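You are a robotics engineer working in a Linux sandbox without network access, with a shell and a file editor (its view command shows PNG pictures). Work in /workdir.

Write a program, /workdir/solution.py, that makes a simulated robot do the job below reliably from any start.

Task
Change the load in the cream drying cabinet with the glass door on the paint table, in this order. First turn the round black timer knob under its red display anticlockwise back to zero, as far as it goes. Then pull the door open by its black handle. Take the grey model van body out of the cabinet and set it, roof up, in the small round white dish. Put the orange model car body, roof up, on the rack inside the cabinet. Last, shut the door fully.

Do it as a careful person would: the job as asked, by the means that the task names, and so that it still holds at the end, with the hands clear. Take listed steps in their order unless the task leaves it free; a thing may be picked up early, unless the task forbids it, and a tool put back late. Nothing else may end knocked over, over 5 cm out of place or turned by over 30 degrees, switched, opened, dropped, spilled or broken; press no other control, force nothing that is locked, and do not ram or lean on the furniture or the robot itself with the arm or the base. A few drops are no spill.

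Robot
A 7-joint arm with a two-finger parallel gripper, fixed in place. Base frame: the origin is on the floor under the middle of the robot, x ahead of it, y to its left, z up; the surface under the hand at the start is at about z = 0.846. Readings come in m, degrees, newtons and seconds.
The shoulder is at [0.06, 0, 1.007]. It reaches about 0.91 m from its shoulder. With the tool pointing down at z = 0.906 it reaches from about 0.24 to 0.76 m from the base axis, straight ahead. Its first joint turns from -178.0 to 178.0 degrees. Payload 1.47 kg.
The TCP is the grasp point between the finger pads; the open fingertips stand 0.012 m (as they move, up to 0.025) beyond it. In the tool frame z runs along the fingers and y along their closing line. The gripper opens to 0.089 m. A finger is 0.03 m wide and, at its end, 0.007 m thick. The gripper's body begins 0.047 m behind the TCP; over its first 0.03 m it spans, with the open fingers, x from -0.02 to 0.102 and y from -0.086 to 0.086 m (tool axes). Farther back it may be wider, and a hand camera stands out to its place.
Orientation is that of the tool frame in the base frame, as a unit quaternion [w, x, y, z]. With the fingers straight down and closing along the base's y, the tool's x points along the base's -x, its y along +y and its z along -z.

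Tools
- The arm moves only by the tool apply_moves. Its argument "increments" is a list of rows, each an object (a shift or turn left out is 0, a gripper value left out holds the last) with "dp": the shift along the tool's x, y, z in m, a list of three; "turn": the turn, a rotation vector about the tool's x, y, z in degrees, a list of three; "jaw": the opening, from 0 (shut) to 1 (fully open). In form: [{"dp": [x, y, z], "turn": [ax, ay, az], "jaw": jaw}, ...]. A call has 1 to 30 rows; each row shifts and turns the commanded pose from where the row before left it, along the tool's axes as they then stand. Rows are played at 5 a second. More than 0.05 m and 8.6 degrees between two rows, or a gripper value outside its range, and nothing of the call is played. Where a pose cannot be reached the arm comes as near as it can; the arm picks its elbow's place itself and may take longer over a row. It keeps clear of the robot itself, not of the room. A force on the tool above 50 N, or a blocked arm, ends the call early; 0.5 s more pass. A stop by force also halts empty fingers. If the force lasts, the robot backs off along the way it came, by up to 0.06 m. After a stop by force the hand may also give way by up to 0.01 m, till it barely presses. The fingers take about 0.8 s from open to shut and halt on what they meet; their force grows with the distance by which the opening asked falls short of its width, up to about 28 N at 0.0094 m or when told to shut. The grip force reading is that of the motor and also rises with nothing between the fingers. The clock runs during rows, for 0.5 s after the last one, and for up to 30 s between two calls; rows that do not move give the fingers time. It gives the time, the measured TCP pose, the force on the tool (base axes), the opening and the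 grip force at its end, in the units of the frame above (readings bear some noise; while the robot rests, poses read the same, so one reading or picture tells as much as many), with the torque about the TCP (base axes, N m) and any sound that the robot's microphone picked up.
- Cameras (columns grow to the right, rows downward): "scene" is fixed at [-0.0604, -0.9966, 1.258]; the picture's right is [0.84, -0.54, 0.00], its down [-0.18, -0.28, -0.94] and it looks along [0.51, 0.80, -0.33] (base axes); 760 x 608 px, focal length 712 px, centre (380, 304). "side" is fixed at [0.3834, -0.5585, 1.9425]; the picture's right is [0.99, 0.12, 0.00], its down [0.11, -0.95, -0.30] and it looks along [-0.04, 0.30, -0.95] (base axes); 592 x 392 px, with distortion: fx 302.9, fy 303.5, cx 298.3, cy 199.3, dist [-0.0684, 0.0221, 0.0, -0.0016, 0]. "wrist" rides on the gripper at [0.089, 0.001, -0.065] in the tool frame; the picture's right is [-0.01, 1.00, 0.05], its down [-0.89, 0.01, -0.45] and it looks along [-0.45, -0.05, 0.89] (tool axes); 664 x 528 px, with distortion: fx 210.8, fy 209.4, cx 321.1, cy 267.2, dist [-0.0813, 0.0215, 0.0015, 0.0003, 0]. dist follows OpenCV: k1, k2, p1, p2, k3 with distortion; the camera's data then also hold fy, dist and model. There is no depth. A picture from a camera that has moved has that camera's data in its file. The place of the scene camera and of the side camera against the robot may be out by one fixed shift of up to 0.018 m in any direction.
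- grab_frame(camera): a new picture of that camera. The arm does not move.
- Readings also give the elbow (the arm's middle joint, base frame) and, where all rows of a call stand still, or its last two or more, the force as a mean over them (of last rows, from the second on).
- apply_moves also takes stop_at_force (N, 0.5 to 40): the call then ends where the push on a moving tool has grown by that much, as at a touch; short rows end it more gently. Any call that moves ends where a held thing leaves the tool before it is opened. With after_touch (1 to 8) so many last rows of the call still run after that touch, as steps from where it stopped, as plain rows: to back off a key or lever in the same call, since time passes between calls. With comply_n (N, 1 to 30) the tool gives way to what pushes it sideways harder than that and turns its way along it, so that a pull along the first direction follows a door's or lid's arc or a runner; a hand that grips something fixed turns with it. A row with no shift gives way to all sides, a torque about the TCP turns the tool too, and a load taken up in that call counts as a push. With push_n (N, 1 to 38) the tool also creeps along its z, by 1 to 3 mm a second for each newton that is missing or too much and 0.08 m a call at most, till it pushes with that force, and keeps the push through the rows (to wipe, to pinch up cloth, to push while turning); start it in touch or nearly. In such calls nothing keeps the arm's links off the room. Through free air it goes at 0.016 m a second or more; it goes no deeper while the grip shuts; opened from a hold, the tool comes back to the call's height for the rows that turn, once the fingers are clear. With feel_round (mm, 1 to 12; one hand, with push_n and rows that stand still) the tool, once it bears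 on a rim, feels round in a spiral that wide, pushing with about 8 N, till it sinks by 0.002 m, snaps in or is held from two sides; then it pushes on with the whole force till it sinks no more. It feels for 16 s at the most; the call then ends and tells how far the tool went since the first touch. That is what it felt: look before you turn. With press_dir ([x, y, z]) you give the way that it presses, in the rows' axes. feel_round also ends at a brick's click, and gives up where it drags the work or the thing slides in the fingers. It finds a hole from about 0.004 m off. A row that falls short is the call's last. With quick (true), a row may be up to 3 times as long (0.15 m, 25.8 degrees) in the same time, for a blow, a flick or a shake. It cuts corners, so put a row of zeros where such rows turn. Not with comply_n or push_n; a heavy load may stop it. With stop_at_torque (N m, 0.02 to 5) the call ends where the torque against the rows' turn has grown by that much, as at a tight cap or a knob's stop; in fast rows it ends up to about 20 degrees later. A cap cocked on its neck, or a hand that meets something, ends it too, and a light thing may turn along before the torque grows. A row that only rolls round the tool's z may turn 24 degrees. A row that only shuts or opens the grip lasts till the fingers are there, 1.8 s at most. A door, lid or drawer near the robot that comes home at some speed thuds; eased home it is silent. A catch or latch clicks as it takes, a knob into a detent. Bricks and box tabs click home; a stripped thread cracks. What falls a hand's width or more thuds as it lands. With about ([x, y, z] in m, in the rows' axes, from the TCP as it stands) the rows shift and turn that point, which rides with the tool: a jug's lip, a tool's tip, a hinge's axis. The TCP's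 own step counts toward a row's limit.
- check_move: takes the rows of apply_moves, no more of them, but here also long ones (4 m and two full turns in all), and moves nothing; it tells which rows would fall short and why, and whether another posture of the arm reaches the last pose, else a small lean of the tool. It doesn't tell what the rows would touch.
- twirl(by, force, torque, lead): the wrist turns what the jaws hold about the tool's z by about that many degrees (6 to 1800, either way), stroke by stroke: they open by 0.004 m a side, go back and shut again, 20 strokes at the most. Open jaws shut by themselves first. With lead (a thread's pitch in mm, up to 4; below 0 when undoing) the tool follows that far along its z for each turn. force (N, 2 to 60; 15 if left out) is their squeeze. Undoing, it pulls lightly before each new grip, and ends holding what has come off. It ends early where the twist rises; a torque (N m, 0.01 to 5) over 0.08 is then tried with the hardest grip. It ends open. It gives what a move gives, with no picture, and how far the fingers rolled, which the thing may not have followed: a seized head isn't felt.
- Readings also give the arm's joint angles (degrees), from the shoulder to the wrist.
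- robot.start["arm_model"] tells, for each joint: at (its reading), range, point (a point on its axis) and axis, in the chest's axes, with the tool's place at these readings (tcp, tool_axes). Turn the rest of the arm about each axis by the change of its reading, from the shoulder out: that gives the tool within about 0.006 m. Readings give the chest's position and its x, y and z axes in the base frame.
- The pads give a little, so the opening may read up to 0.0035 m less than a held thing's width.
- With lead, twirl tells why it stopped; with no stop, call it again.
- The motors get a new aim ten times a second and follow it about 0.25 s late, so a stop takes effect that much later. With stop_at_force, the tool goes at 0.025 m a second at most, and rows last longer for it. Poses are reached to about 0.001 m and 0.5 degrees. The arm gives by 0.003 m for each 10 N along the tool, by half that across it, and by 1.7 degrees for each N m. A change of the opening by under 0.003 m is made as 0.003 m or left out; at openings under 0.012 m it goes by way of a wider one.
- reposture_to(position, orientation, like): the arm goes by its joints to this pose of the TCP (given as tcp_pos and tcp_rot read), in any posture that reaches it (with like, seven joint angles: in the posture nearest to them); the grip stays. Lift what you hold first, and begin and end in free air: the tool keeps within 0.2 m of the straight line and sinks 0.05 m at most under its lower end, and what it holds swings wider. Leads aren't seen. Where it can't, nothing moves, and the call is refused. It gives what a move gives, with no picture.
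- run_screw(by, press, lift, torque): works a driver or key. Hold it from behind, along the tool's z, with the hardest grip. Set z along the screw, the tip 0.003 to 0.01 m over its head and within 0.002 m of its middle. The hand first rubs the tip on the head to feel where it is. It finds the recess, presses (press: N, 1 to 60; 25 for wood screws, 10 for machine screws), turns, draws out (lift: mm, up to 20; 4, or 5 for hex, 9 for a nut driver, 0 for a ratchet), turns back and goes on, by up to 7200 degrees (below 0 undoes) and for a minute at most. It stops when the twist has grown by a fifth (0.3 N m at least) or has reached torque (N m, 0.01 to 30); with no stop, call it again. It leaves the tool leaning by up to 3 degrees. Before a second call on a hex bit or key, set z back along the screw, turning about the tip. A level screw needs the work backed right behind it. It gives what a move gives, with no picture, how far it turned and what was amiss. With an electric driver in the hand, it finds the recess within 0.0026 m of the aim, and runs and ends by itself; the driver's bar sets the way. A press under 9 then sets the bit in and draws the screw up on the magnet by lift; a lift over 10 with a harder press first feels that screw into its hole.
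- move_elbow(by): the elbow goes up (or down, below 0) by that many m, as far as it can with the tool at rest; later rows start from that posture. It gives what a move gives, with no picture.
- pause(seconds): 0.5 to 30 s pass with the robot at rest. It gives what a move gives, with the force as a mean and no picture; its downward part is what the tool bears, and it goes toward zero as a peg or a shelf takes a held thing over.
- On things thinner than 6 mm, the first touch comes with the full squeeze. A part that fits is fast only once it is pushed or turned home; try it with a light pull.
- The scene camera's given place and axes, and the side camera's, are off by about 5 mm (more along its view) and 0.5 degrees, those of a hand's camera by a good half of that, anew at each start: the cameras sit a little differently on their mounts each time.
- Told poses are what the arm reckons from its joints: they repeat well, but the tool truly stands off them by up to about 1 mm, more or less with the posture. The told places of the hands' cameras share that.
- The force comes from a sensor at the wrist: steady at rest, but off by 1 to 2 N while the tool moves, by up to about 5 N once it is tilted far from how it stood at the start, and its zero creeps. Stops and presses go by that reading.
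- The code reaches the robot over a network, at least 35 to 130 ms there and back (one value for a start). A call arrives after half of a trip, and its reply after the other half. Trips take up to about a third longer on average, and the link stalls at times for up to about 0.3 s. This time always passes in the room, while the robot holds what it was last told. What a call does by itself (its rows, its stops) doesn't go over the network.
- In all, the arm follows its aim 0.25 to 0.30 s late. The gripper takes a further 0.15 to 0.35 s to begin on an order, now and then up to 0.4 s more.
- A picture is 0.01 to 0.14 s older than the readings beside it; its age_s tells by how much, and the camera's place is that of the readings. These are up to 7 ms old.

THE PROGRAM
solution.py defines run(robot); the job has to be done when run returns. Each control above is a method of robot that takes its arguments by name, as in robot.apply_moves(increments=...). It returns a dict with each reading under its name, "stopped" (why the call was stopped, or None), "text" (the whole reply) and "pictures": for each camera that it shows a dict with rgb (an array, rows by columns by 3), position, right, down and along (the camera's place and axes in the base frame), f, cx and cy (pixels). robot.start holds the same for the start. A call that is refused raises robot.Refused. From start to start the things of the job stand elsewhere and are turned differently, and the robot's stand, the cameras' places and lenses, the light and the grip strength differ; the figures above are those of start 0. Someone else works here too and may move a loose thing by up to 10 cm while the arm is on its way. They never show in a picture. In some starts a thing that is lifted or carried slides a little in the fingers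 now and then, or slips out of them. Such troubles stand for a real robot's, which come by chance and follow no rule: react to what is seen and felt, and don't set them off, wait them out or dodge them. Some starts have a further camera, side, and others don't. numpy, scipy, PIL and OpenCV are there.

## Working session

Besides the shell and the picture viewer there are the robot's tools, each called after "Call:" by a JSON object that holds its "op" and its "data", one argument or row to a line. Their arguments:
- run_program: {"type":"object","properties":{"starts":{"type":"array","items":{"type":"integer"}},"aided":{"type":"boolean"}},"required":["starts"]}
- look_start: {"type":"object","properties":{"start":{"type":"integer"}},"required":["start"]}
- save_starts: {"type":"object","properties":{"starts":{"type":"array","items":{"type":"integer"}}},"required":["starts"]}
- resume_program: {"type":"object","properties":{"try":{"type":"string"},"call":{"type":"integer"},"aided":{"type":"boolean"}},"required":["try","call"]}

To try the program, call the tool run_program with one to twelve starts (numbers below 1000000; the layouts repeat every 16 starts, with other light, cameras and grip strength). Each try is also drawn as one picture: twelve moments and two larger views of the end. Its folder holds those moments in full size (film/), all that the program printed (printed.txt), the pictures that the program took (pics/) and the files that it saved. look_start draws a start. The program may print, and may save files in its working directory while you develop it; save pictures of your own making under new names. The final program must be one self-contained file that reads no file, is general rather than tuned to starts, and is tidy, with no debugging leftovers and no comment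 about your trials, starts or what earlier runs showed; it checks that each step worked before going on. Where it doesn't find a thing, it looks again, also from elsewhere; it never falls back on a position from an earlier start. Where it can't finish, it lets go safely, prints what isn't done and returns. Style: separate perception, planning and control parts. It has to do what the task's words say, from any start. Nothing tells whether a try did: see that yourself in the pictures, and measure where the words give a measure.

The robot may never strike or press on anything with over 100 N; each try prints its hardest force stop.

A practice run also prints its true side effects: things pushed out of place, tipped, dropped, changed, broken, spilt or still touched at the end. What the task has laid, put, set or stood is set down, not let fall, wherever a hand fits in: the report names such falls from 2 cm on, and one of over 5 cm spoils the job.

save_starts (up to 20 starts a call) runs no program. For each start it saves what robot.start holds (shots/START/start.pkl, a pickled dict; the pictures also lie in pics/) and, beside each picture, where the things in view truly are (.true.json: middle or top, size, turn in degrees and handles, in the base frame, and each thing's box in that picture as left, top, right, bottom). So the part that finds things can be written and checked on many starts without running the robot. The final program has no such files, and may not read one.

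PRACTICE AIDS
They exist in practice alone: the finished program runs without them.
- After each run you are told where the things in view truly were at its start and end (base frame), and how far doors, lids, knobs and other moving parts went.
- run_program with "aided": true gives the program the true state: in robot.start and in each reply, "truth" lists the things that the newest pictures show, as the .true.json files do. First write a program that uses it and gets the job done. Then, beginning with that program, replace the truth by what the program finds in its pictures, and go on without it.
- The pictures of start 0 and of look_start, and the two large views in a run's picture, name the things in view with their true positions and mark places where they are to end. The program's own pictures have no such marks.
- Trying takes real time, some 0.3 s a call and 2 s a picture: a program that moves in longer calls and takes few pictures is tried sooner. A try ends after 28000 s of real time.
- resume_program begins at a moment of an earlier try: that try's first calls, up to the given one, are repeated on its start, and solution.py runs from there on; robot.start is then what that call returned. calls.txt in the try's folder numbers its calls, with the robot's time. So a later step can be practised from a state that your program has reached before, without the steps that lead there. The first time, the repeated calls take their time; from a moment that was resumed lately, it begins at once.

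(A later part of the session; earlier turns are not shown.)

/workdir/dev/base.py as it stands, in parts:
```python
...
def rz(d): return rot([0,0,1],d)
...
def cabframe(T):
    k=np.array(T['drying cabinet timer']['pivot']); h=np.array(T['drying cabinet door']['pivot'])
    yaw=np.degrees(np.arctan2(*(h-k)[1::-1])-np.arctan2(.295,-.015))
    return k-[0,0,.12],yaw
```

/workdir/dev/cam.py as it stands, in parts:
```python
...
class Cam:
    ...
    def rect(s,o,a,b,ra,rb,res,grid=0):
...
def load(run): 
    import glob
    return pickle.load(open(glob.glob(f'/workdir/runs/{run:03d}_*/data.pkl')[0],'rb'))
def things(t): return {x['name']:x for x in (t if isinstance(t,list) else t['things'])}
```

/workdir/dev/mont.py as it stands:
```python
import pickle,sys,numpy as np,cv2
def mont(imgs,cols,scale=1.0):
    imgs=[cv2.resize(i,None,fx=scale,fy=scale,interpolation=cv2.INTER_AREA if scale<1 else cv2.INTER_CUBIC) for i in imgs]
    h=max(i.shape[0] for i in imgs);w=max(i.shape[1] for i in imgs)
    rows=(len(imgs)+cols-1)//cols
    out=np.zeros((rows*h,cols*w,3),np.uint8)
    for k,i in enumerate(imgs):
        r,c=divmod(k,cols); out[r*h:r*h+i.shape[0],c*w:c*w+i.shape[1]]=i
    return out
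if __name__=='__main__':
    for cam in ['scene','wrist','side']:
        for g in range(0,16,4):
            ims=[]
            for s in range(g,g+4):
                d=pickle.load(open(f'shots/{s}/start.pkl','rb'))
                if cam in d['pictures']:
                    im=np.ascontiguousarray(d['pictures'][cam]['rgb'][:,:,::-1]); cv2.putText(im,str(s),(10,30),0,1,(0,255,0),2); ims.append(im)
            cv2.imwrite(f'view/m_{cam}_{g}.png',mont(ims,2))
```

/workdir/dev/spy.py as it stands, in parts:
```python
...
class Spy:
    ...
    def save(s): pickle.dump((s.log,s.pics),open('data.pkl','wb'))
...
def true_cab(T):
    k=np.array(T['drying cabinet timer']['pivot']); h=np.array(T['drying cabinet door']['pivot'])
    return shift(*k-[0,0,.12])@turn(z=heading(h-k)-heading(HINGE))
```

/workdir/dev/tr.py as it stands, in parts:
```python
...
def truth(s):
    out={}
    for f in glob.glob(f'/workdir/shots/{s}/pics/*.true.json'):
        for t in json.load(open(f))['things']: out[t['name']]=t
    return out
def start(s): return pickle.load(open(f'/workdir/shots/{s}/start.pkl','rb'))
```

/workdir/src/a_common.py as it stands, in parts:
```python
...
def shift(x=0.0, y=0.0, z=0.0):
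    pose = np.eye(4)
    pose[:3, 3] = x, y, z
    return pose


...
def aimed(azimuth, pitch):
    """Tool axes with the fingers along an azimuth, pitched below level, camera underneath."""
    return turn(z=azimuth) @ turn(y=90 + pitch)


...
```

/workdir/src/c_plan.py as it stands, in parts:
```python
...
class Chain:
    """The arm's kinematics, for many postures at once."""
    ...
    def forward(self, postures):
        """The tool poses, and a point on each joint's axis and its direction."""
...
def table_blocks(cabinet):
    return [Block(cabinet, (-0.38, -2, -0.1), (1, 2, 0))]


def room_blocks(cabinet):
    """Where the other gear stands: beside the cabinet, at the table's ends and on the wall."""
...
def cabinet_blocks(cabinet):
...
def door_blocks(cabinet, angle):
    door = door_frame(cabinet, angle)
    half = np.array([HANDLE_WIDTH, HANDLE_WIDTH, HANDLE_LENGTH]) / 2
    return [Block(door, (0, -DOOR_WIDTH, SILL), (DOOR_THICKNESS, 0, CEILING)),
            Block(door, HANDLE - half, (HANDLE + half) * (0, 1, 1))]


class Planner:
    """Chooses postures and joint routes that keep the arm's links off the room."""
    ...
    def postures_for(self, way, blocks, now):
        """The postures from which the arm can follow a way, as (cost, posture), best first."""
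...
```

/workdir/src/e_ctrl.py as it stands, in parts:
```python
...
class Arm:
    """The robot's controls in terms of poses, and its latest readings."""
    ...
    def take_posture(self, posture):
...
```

```bash
cd /workdir; head -62 runs/003_start11/printed.txt | sed 's/\[0.576, 0.353, 0.966\]//' | cut -c1-330
```

```text
[(np.float64(1.0), 0)]
route 2 0.004539012908935547 end pred [[-14.  -8.  33. 147. 134.  52. -98.]]
  #1 repos 2.8 [0.4853, 0.1909, 1.1199] q [-49, -17, 39, 129, 83, 91, 47] F [-0.2, -0.4, -0.1] T [0.02, -0.03, -0.02] w 0.0888 0.2   dq 3.0
  #2 repos 5.5 [0.5107, 0.2645, 0.9522] q [-26, 13, 38, 148, 135, 77, -52] F [0.1, -0.5, -0.2] T [-0.01, -0.04, 0.08] w 0.0888 0.0   dq 0.8
  #3 apply 7.1 [0.511, 0.2644, 0.9523] q [-26, 13, 38, 148, 135, 77, -52] F [0.2, -0.7, -0.1] T [-0.02, -0.03, 0.1] w 0.048 0.1  {'mean force': [0.14, -0.66, -0.17]} 
   knob 60.0 door 0.0 
  #5 apply 9.0 [0.5572, 0.3292, 0.9623] q [-18, 22, 40, 135, 142, 66, -55] F [-0.2, -0.9, -0.5] T [0.01, -0.06, 0.06] w 0.048 0.1   
   knob 60.0 door 0.0 
   knob 60.0 door 0.0 
  #8 pause 10.3 [0.5572, 0.3287, 0.9625] q [-18, 22, 40, 135, 142, 66, -55] F [-0.1, -0.8, -0.4] T [0.01, -0.06, 0.07] w 0.048 0.1  {'mean force': [-0.1, -0.77, -0.33]} 
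  #9 apply 11.9 [0.5573, 0.3288, 0.9627] q [-18, 22, 40, 135, 142, 66, -55] F [-0.3, -1.1, 0.0] T [0.01, -0.02, 0.08] w 0.0264 25.9  {'mean force': [-0.13, -0.91, 0.01]} 
  #10 pause 12.9 [0.5572, 0.3288, 0.9627] q [-18, 22, 40, 135, 142, 66, -55] F [-0.2, -0.9, 0.0] T [0.08, -0.27, -0.11] w 0.0264 25.6  {'mean force': [-0.11, -1.02, 0.3]} 
  #11 apply 14.5 [0.5575, 0.3283, 0.9635] q [-16, 20, 39, 134, 140, 64, -62] F [0.5, -0.8, 0.6] T [-0.1, -0.01, 0.13] w 0.0264 26.0  {'heard': 'click'} 
   knob 50.5 door 0.0 
  #13 apply 16.4 [0.5578, 0.3279, 0.9646] q [-15, 18, 37, 134, 139, 61, -68] F [-0.1, -0.9, -0.1] T [0.21, -0.27, -0.05] w 0.0264 25.8   
   knob 42.0 door 0.0 
  #15 apply 18.3 [0.5575, 0.3279, 0.9657] q [-14, 16, 36, 134, 138, 58, -76] F [0.2, -3.1, 0.8] T [-0.08, 0.14, 0.07] w 0.0264 26.3   
   knob 31.6 door 0.0 
  #17 apply 20.0 [0.5578, 0.3278, 0.9671] q [-12, 14, 36, 133, 138, 54, -83] F [-1.3, -4.6, 0.9] T [0.01, 0.02, 0.09] w 0.0264 26.3   
   knob 22.2 door 0.0 
  #19 apply 21.8 [0.5573, 0.3282, 0.9683] q [-10, 12, 35, 133, 139, 51, -91] F [-1.8, -5.9, 1.5] T [-0.06, 0.17, 0.02] w 0.0264 26.0   
   knob 11.9 door 0.0 
  #21 apply 23.5 [0.557, 0.3286, 0.9694] q [-9, 10, 34, 132, 140, 47, -100] F [-2.4, -7.0, 2.1] T [-0.15, 0.12, -0.03] w 0.0264 27.0   
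   knob 2.0 door 0.0 
  #23 apply 25.0 [0.5564, 0.3293, 0.9694] q [-8, 10, 34, 132, 141, 45, -105] F [0.9, -1.8, 0.0] T [-0.15, 0.06, -0.1] w 0.0264 25.9 stopped in row 4: the torque grew by the amount asked; the commanded pose is now the measured one {'heard': 'click', 'stopped in row 4': 'the torque grew by the amount asked; the commanded pose is n
   knob 0.1 door 0.0 
  #25 pause 26.1 [0.5564, 0.3293, 0.9694] q [-8, 10, 34, 132, 141, 45, -105] F [0.2, -1.3, 0.4] T [0.1, -0.1, 0.24] w 0.0264 25.8  {'mean force': [0.68, -1.34, -0.1]} 
   knob 0.1 door 0.0 
  #27 apply 27.8 [0.5564, 0.3293, 0.9694] q [-8, 10, 34, 132, 141, 45, -105] F [0.1, -0.7, -0.1] T [0.01, -0.03, 0.09] w 0.048 0.1  {'mean force': [0.18, -0.83, -0.05]} 
  #28 apply 29.0 [0.5093, 0.2654, 0.981] q [-12, -6, 31, 147, 134, 53, -95] F [-0.1, -0.8, 0.1] T [-0.01, -0.01, 0.08] w 0.048 0.1   
   knob 0.1 door 0.0 
[(np.float64(1.31), 1), (np.float64(0.81), 2), (np.float64(1.24), 3)]
route 6 1.4765901565551758 end pred [[ 67.  64.  78.  56. -81. 154. -23.]]
  #30 repos 33.0 [0.368, 0.2649, 1.097] q [-40, -31, 41, 128, 68, 99, -137] F [0.1, 0.2, 0.1] T [-0.04, -0.01, 0.0] w 0.048 0.1   dq 5.2
  #31 repos 34.8 [0.141, 0.2867, 0.9652] q [-32, 13, 77, 129, 32, 98, -107] F [0.2, 0.6, -0.4] T [-0.02, 0.06, 0.08] w 0.048 0.1   dq 0.3
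  #32 repos 36.7 [0.0213, 0.2642, 1.0024] q [-18, 59, 110, 131, -6, 93, -76] F [0.2, 0.2, -0.5] T [-0.05, 0.07, 0.0] w 0.048 0.0   dq 0.6
  #33 repos 38.4 [0.0414, 0.373, 0.9601] q [-20, 77, 110, 142, -43, 65, -113] F [0.0, -0.1, -0.4] T [0.04, 0.02, -0.01] w 0.048 0.0   dq 0.4
  #34 repos 40.4 [0.0207, 0.423, 1.0779] q [-36, 66, 116, 159, -41, 9, -175] F [0.1, 0.2, -0.2] T [-0.01, 0.01, 0.02] w 0.048 0.0   dq 41.1
  #35 repos 43.7 [0.4569, 0.3327, 1.0109] q [-56, 85, 107, 146, -123, 59, -118] F [0.0, -0.9, 0.1] T [0.04, -0.01, 0.09] w 0.048 0.1   dq 4.7
  #36 apply 45.8 [0.4569, 0.3328, 1.0109] q [-56, 85, 107, 146, -123, 59, -118] F [-0.1, -1.1, 0.1] T [0.05, 0.0, 0.1] w 0.0352 0.1  {'mean force': [-0.07, -0.96, 0.08]} 
  #37 apply 47.2 [0.4977, 0.3662, 0.9814] q [-47, 85, 100, 137, -130, 57, -117] F [-0.2, -0.7, 0.2] T [0.02, -0.02, 0.07] w 0.0352 0.1   
   knob 0.1 door 0.0 
   knob 0.1 door 0.0 
  #40 apply 49.0 [0.4967, 0.3668, 0.9812] q [-47, 85, 100, 137, -130, 57, -117] F [-1.3, 1.7, 0.2] T [0.0, 0.02, 0.11] w 0.0096 26.3  {'mean force': [-0.74, 0.6, 0.2]} 
  #41 pause 50.1 [0.4967, 0.3668, 0.9812] q [-47, 85, 100, 137, -130, 57, -117] F [-1.2, 1.6, 0.3] T [-0.01, 0.03, 0.11] w 0.0096 25.7  {'mean force': [-1.28, 1.58, 0.29]} 
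  #42 apply 52.3 [0.4417, 0.3406, 0.981] q [-47, 79, 107, 149, -130, 79, -96] F [-0.7, 0.5, 0.2] T [0.04, -0.07, 0.1] w 0.0096 26.2   
off [-0.0003 -0.0001  0.0005] [ 0.1 -0.1  0.3]
   knob 0.1 door 14.9 
  #44 apply 54.5 [0.381, 0.3295, 0.981] q [-35, 72, 114, 153, -118, 103, -75] F [-0.1, 2.6, -0.1] T [0.01, -0.04, 0.1] w 0.0096 25.8   
off [-0.0001  0.      0.0001] [-0.1 -0.1  0. ]
   knob 0.1 door 30.0 
  #46 apply 56.9 [0.3199, 0.3344, 0.9812] q [-14, 62, 113, 144, -100, 121, -53] F [-0.1, -0.9, 0.6] T [0.03, -0.07, 0.17] w 0.0096 25.8   
off [-0.0002 -0.     -0.    ] [-0.1  0.1  0. ]
   knob 0.1 door 45.0 
  #48 apply 59.2 [0.262, 0.3552, 0.9814] q [9, 53, 102, 127, -83, 130, -34] F [1.3, 1.1, 2.6] T [0.02, -0.07, 0.14] w 0.0096 26.0   
off [-0.0003  0.0002 -0.0003] [ 0.  -0.1  0.1]
   knob 0.1 door 60.0 
  #50 apply 61.5 [0.212, 0.3894, 0.9811] q [32, 51, 87, 105, -72, 136, -22] F [1.9, 1.5, 2.5] T [-0.03, -0.01, 0.12] w 0.0096 26.1   
off [-0.0003 -0.0002  0.0004] [ 0.  -0.3  0.1]
   knob 0.1 door 74.8 
  #52 apply 64.0 [0.1718, 0.4369, 0.9812] q [53, 56, 73, 76, -66, 143, -15] F [1.9, 0.8, 2.6] T [0.01, -0.23, 0.0] w 0.0096 26.0   
off [ 0.0001  0.0001 -0.0005] [ 0.  -0.2 -0. ]
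```

```bash
cd /workdir/dev; python3 -c "
from cam import *
log,pics=load(3)
for i,p in enumerate(pics): print(i,p['n'],p['cam'],things(p['truth']).get('primed van body shell',{}).get('centre'),end=' | ')
w=[p for p in pics if p['cam']=='wrist']; sc=[p for p in pics if p['cam']=='scene']
cv2.imwrite('../view/a.png',mont([np.ascontiguousarray(w[i]['rgb'][::-1,::-1,::-1]) for i in (0,-3,-2,-1)],2))
"
```

```text
0 4 wrist [0.517, 0.481, 0.933] | 1 6 wrist [0.517, 0.481, 0.933] | 2 7 scene [0.517, 0.481, 0.933] | 3 12 wrist [0.517, 0.481, 0.933] | 4 14 wrist None | 5 16 wrist None | 6 18 wrist [0.517, 0.481, 0.933] | 7 20 wrist [0.517, 0.481, 0.933] | 8 22 wrist None | 9 24 wrist None | 10 26 scene None | 11 29 wrist [0.517, 0.481, 0.933] | 12 38 wrist [0.517, 0.481, 0.933] | 13 39 scene [0.517, 0.481, 0.933] | 14 43 wrist [0.517, 0.481, 0.933] | 15 45 wrist [0.517, 0.481, 0.933] | 16 47 wrist [0.517, 0.481, 0.933] | 17 49 wrist [0.517, 0.481, 0.933] | 18 51 wrist [0.517, 0.481, 0.933] | 19 53 wrist [0.517, 0.481, 0.933] | 20 54 scene [0.517, 0.481, 0.933] | 21 57 wrist [0.517, 0.481, 0.933] | 22 62 wrist [0.517, 0.481, 0.933] | 23 64 wrist [0.517, 0.481, 0.933] | 24 66 wrist [0.585, 0.498, 0.933] | 
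```

View /workdir/view/a.png

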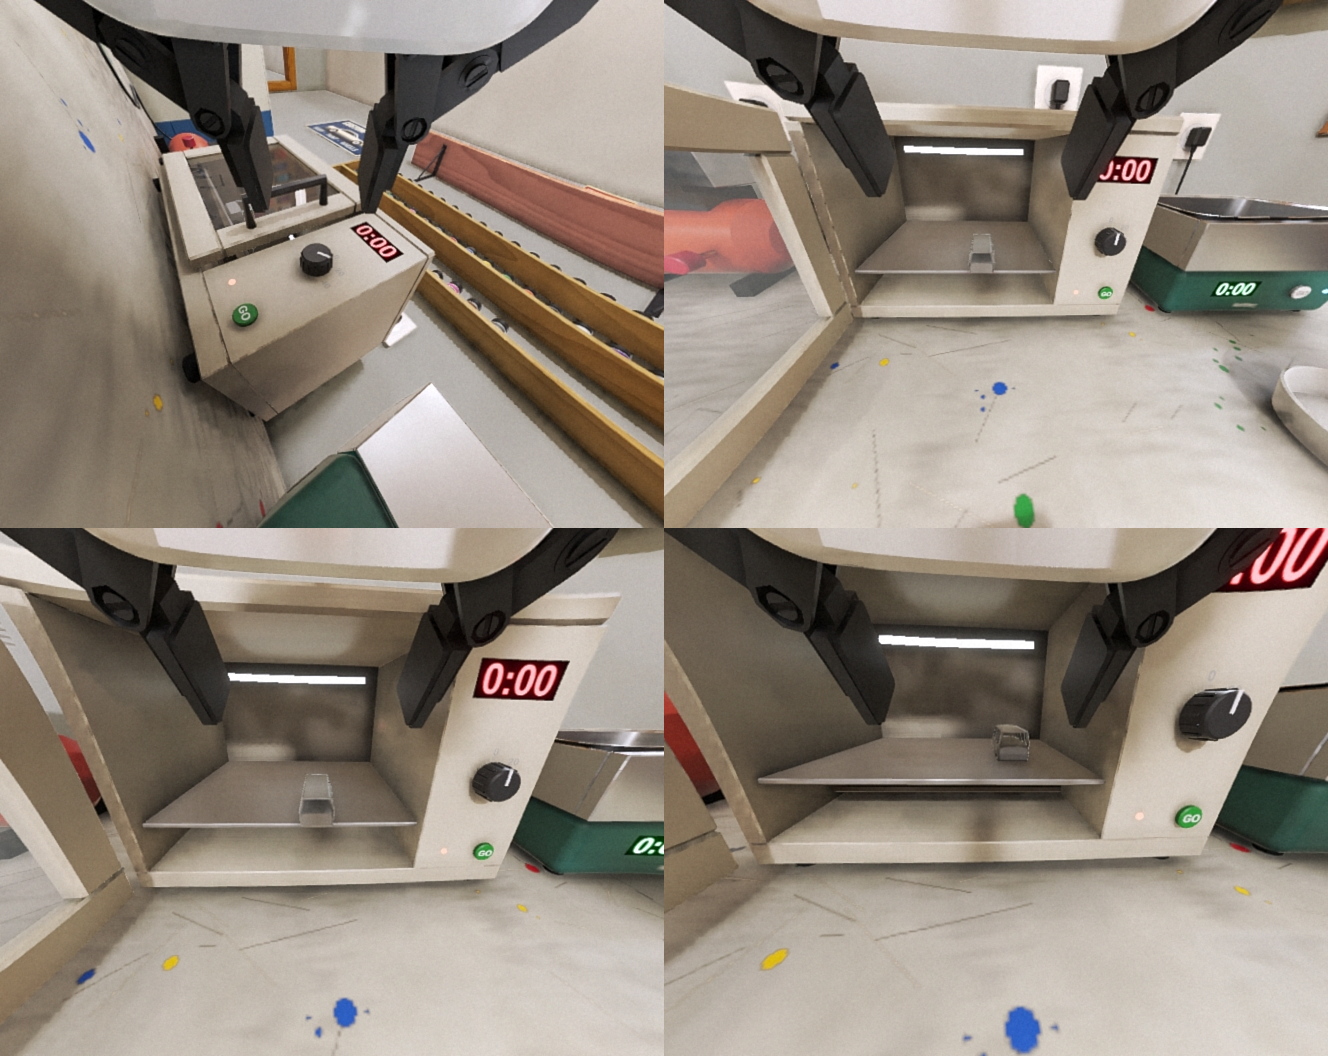

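```bash
cd /workdir
cat > dev/e3.py <<'E'
def run(robot):
    R=Spy(robot,True); ch=Chain(R.start); A=Arm(R,ch); P=Planner(ch); T=things(R.start['truth']); cab=true_cab(T); a0=T['drying cabinet door']['now']
    B=table_blocks(cab)+room_blocks(cab)+cabinet_blocks(cab)+door_blocks(cab,a0); rng=np.random.default_rng(1)
    try:
        for k in range(30):
            pose=cab@shift(-.2,.1,.38)@aimed(rng.uniform(-180,180),rng.uniform(60,90))
            c=P.postures_for([pose],B,A.posture); c=[q for v,q in c if v<1.2]
            if not c: continue
            q=c[rng.integers(len(c))]; q0=A.posture; t0=A.reading['t']
            tr=ch.forward(np.linspace(q0,q,21))[0][:,:3,3]; bulge=np.linalg.norm(tr-np.linspace(tr[0],tr[-1],21),axis=1).max(); sag=tr[[0,-1],2].min()-tr[:,2].min()
            t=time.time()
            try: A.take_posture(q)
            except robot.Refused: pass
            print(np.degrees(q).round().astype(int),'d',np.degrees(A.posture-q).round().astype(int),'far %.0f bulge %.2f sag %.2f dt %.1f real %.1f'%(np.degrees(np.abs(q-q0).max()),bulge,sag,A.reading['t']-t0,time.time()-t))
            if np.abs(A.posture-q).max()>.08:
                try: A.take_posture(q)
                except robot.Refused: pass
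                print('     again',np.degrees(A.posture-q).round().astype(int))
        print(A.reading['text']); R.quiet=False
        for by in (.02,.02,.2,-.02,-.02,-.05):
            A.reading=R.move_elbow(by=by); print(A.reading['elbow'])
    finally: R.save()
E
cat src/a_common.py src/c_plan.py src/e_ctrl.py dev/spy.py dev/e3.py > solution.py
```

```text
(no output)
```

Call:
{"op": "run_program", "data": {
  "starts": [11],
  "aided": true
}}

```text
start 11: the program ran to its end; ended at 108 s after 46 calls; force stops 0; side effects: none; picture: runs/004_start11/film.png
truly, at the start (base frame, m): drying cabinet timer middle [0.569, 0.347, 0.966], turned to 60.0 degrees (shut 0.0, open 100.0); drying cabinet door middle [0.458, 0.472, 0.971], turned to 0.0 degrees (shut 0.0, open 110.0); primed van body shell middle [0.517, 0.481, 0.933], turned 41.0 degrees; decal dish middle [0.574, 0.131, 0.861], turned -30.0 degrees; wagon body shell middle [0.338, 0.314, 0.855], turned 137.0 degrees; drying cabinet rack top [0.534, 0.536, 0.92], turned -49.0 degrees; measuring jug middle [0.772, -0.082, 0.918], turned -7.0 degrees
truly, at the end (base frame, m): drying cabinet timer middle [0.569, 0.347, 0.966], turned to 60.0 degrees (shut 0.0, open 100.0); drying cabinet door middle [0.458, 0.472, 0.971], turned to 0.0 degrees (shut 0.0, open 110.0); primed van body shell middle [0.517, 0.481, 0.933], turned 41.0 degrees; decal dish middle [0.574, 0.131, 0.861], turned -30.0 degrees; wagon body shell middle [0.338, 0.314, 0.855], turned 137.0 degrees; drying cabinet start button middle [0.585, 0.339, 0.896], slid to -0.0 (shut 0.0, open 0.002); drying cabinet middle [0.576, 0.52, 0.963], turned -49.0 degrees
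truly, parts that move: drying cabinet timer turns from 0 (shut) to 100 (open) degrees: 60 at the start, 60 to 60 on the way, 60 at the end; drying cabinet door turns from 0 (shut) to 110 (open) degrees: 0 at the start, 0 to 0 on the way, 0 at the end; drying cabinet start button slides from 0 (shut) to 2 (open) mm: -0 at the start, -0 to -0 on the way, -0 at the end
 3.0 real 2.3
[ 69   0 -21  73  -6 110 -64] d [ 3  0 -3  0  0  0  0] far 145 bulge 0.10 sag 0.09 dt 3.7 real 3.1
[ 58   1 -13  71  -2 112 -26] d [ 11   0 -11   0   0   0   0] far 38 bulge 0.00 sag 0.00 dt 1.6 real 1.3
     again [ 11   0 -11   0   0   0   0]
[ 46   0  -3  73   3 109  52] d [ 19   0 -19   0   0   0   0] far 78 bulge 0.00 sag 0.00 dt 2.4 real 1.9
     again [ 19   0 -19   0   0   0   0]
[131 -10 -60  83 -39 111 -79] d [-6  2  5  0  2 -1 -1] far 131 bulge 0.01 sag 0.00 dt 3.4 real 2.7
     again [-6  2  5  0  2 -1 -1]
[ 49  -8  -7  84   6  99 129] d [ 3  0 -2  0  0  0  1] far 208 bulge 0.01 sag 0.01 dt 4.9 real 3.6
[ 161   16 -118   84   -9   99 -102] d [-4  2  1  0  3  0 -2] far 231 bulge 0.09 sag 0.08 dt 5.4 real 4.1
[-113  -73   16   74  105  166   85] d [ 42  28  38   3 -54 -42  11] far 270 bulge 0.44 sag 0.06 dt 5.2 real 4.2
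     again [ 44  29  39   3 -55 -43  11]
[ 17  58 138  54 -89 161 -12] d [-3 -3 -6  0  7 -4 -1] far 140 bulge 0.14 sag 0.01 dt 3.4 real 2.7
     again [-3 -3 -6  0  7 -4 -1]
[ 59  14 -29  56  18 127  35] d [-2  0  3  0 -1  0  0] far 160 bulge 0.13 sag 0.10 dt 3.9 real 3.1
t: 99.9
tcp_pos: [0.3599, 0.2953, 1.2257]
tcp_rot: [0.007, 0.988, 0.031, -0.152]
contact_force: [-0.2, 0.3, -0.4]
ft_torque: [-0.03, -0.01, 0.0]
grip_width: 0.0888
finger_force: 0.1
joint angles: [56.3, 14.0, -25.5, 55.1, 17.2, 126.9, 35.6]
elbow: [0.1439, 0.0848, 1.28]
chest position: [-0.0, 0.0001, 1.007]
chest axes: [[1.0, 0.0, 0.0], [0.0, 1.0, 0.0], [0.0, 0.0, 1.0]]
  #41 move_ 100.8 [0.3599, 0.2954, 1.2257] q [56, 14, -25, 55, 17, 127, 36] F [-0.1, 0.4, -0.3] T [-0.04, 0.0, 0.0] w 0.0888 0.1   
[0.1439, 0.0848, 1.28]
  #42 move_ 101.7 [0.3599, 0.2954, 1.2257] q [56, 14, -25, 55, 17, 127, 36] F [-0.1, 0.3, -0.4] T [-0.04, -0.01, 0.0] w 0.0888 0.2   
[0.1439, 0.0848, 1.28]
  #43 move_ 102.6 [0.3599, 0.2954, 1.2257] q [56, 14, -25, 55, 17, 127, 36] F [-0.2, 0.2, -0.4] T [-0.02, -0.01, 0.0] w 0.0888 0.1  {'out of reach, approached as far as the arm can': 'row 1'} 
[0.1439, 0.0848, 1.28]
  #44 move_ 104.5 [0.3599, 0.2954, 1.2256] q [58, 14, -27, 55, 18, 127, 35] F [-0.1, 0.4, 0.0] T [-0.05, -0.01, 0.01] w 0.0888 0.1   
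[0.143, 0.086, 1.28]
  #45 move_ 106.1 [0.3605, 0.2949, 1.2264] q [83, 27, -80, 53, 38, 134, 21] F [-0.1, -0.3, 0.0] T [0.03, -0.03, -0.02] w 0.0888 0.0   
[0.1278, 0.1352, 1.2632]
  #46 move_ 107.6 [0.3601, 0.2959, 1.2259] q [76, 49, -120, 48, 73, 154, 6] F [0.0, 0.3, -0.2] T [-0.03, 0.01, 0.0] w 0.0888 0.0   
[0.155, 0.1859, 1.219]
```

```bash
cd /workdir; head -30 runs/004_start11/printed.txt | cut -c1-200
```

```text
[-68 -43  59  75  45 121 144] d [ 1  1  1  0 -1 -1  1] far 35 bulge 0.03 sag 0.00 dt 1.7 real 1.3
[-114  -30  121   37   34  143    7] d [-1 -1  0 -1  1  1  0] far 138 bulge 0.04 sag 0.03 dt 3.5 real 2.6
[   6   -9   34   83    3  100 -153] d [-1  0  1  0  0  0  0] far 160 bulge 0.08 sag 0.00 dt 3.9 real 3.1
[-154  -90    0  106 -119  162 -150] d [ 233   96  -46  -38  -44 -244  125] far 158 bulge 0.56 sag 0.00 dt 6.2 real 4.7
     again [ 232   96  -46  -38  -44 -244  125]
[-84 -47  55  72  64 137  53] d [ 2  3  2  0 -3 -3  2] far 227 bulge 0.59 sag 0.00 dt 6.7 real 5.0
[-78 -24  81  70  45 125  56] d [ 1  1  1  0 -1 -1  1] far 23 bulge 0.01 sag 0.00 dt 1.3 real 1.2
  #8 reposture_to REFUSED it found no way there; nothing moved
[-112  -88    3  101  109  158  149] d [ 35  65  78 -31 -66 -34 -92] far 92 bulge 0.08 sag 0.01 dt 0.0 real 0.1
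  #9 reposture_to REFUSED it found no way there; nothing moved
     again [ 35  65  78 -31 -66 -34 -92]
[ -3  29  97  64 -50 133 -45] d [ 0 -3 -4  0  3 -2 -2] far 102 bulge 0.08 sag 0.00 dt 3.1 real 2.2
[-39  43 118  80 -22 106 121] d [-3 -3 -2  0  4 -1 -3] far 169 bulge 0.03 sag 0.03 dt 4.0 real 3.0
[-50   9 105  75  -9 109  18] d [ 2  1 -1  0 -1  0  1] far 101 bulge 0.00 sag 0.00 dt 2.8 real 2.3
[-126    6  164   81   12  103   98] d [ 8  0 -7  0 -1  0  1] far 80 bulge 0.02 sag 0.00 dt 2.4 real 1.9
     again [ 8  0 -7  0 -1  0  1]
[-25  37 116  73 -39 120 -24] d [-2 -2 -1  0  2 -1 -1] far 123 bulge 0.08 sag 0.00 dt 3.3 real 2.6
[ -46   55  140  105  -54   96 -143] d [0 0 0 0 0 0 0] far 117 bulge 0.02 sag 0.02 dt 3.1 real 2.5
[ 73  -2 -35  75  11 108  80] d [-12   0  12   0   1   0   0] far 223 bulge 0.26 sag 0.25 dt 5.4 real 4.4
     again [-12   0  12   0   1   0  -1]
  #19 reposture_to REFUSED it found no way there; nothing moved
[-107  -79   15   90  103  159  122] d [168  78 -38 -15 -91 -51 -42] far 168 bulge 0.30 sag 0.00 dt 0.0 real 0.2
  #20 reposture_to REFUSED it found no way there; nothing moved
     again [168  78 -38 -15 -91 -51 -42]
[ 65  -6 -20  81   1 102 133] d [-4  0  4  0  1  0  0] far 53 bulge 0.00 sag 0.00 dt 2.0 real 1.4
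[ 40 -21  -2 101  12  81 143] d [-3  0  2  0  1  1 -1] far 21 bulge 0.00 sag 0.00 dt 1.3 real 1.0
[ -8 -23  37  95  18  89 165] d [0 0 0 0 0 0 0] far 45 bulge 0.01 sag 0.00 dt 1.7 real 1.4
[ 43  -3 -13  80  25 107  84] d [-5  0  5  0  0  0  0] far 81 bulge 0.02 sag 0.00 dt 2.5 real 2.0
     again [-5  0  5  0  0  0  0]
[ 108   45 -124   76   52  125   80] d [ 1 -1  1  0 -1 -1  1] far 116 bulge 0.13 sag 0.10 dt 3.0 real 2.3
```

```bash
cd /workdir
cd dev; python3 -c "
from cam import *; import tr
log,pics=load(3); o,yaw=cabframe(tr.truth(11)); M=rz(yaw)
w=[Cam(p) for p in pics if p['cam']=='wrist']
a=w[-2].rect(o+[0,0,.074],M[:,1],M[:,0],(.31,.02),(.23,-.03),.0004,.02)
b=w[-2].rect(o,M[:,1],M[:,2],(.32,-.06),(.25,-.01),.0004,.02)
cv2.imwrite('../view/a.png',np.hstack([a,b]))
"
```

```text
(no output)
```

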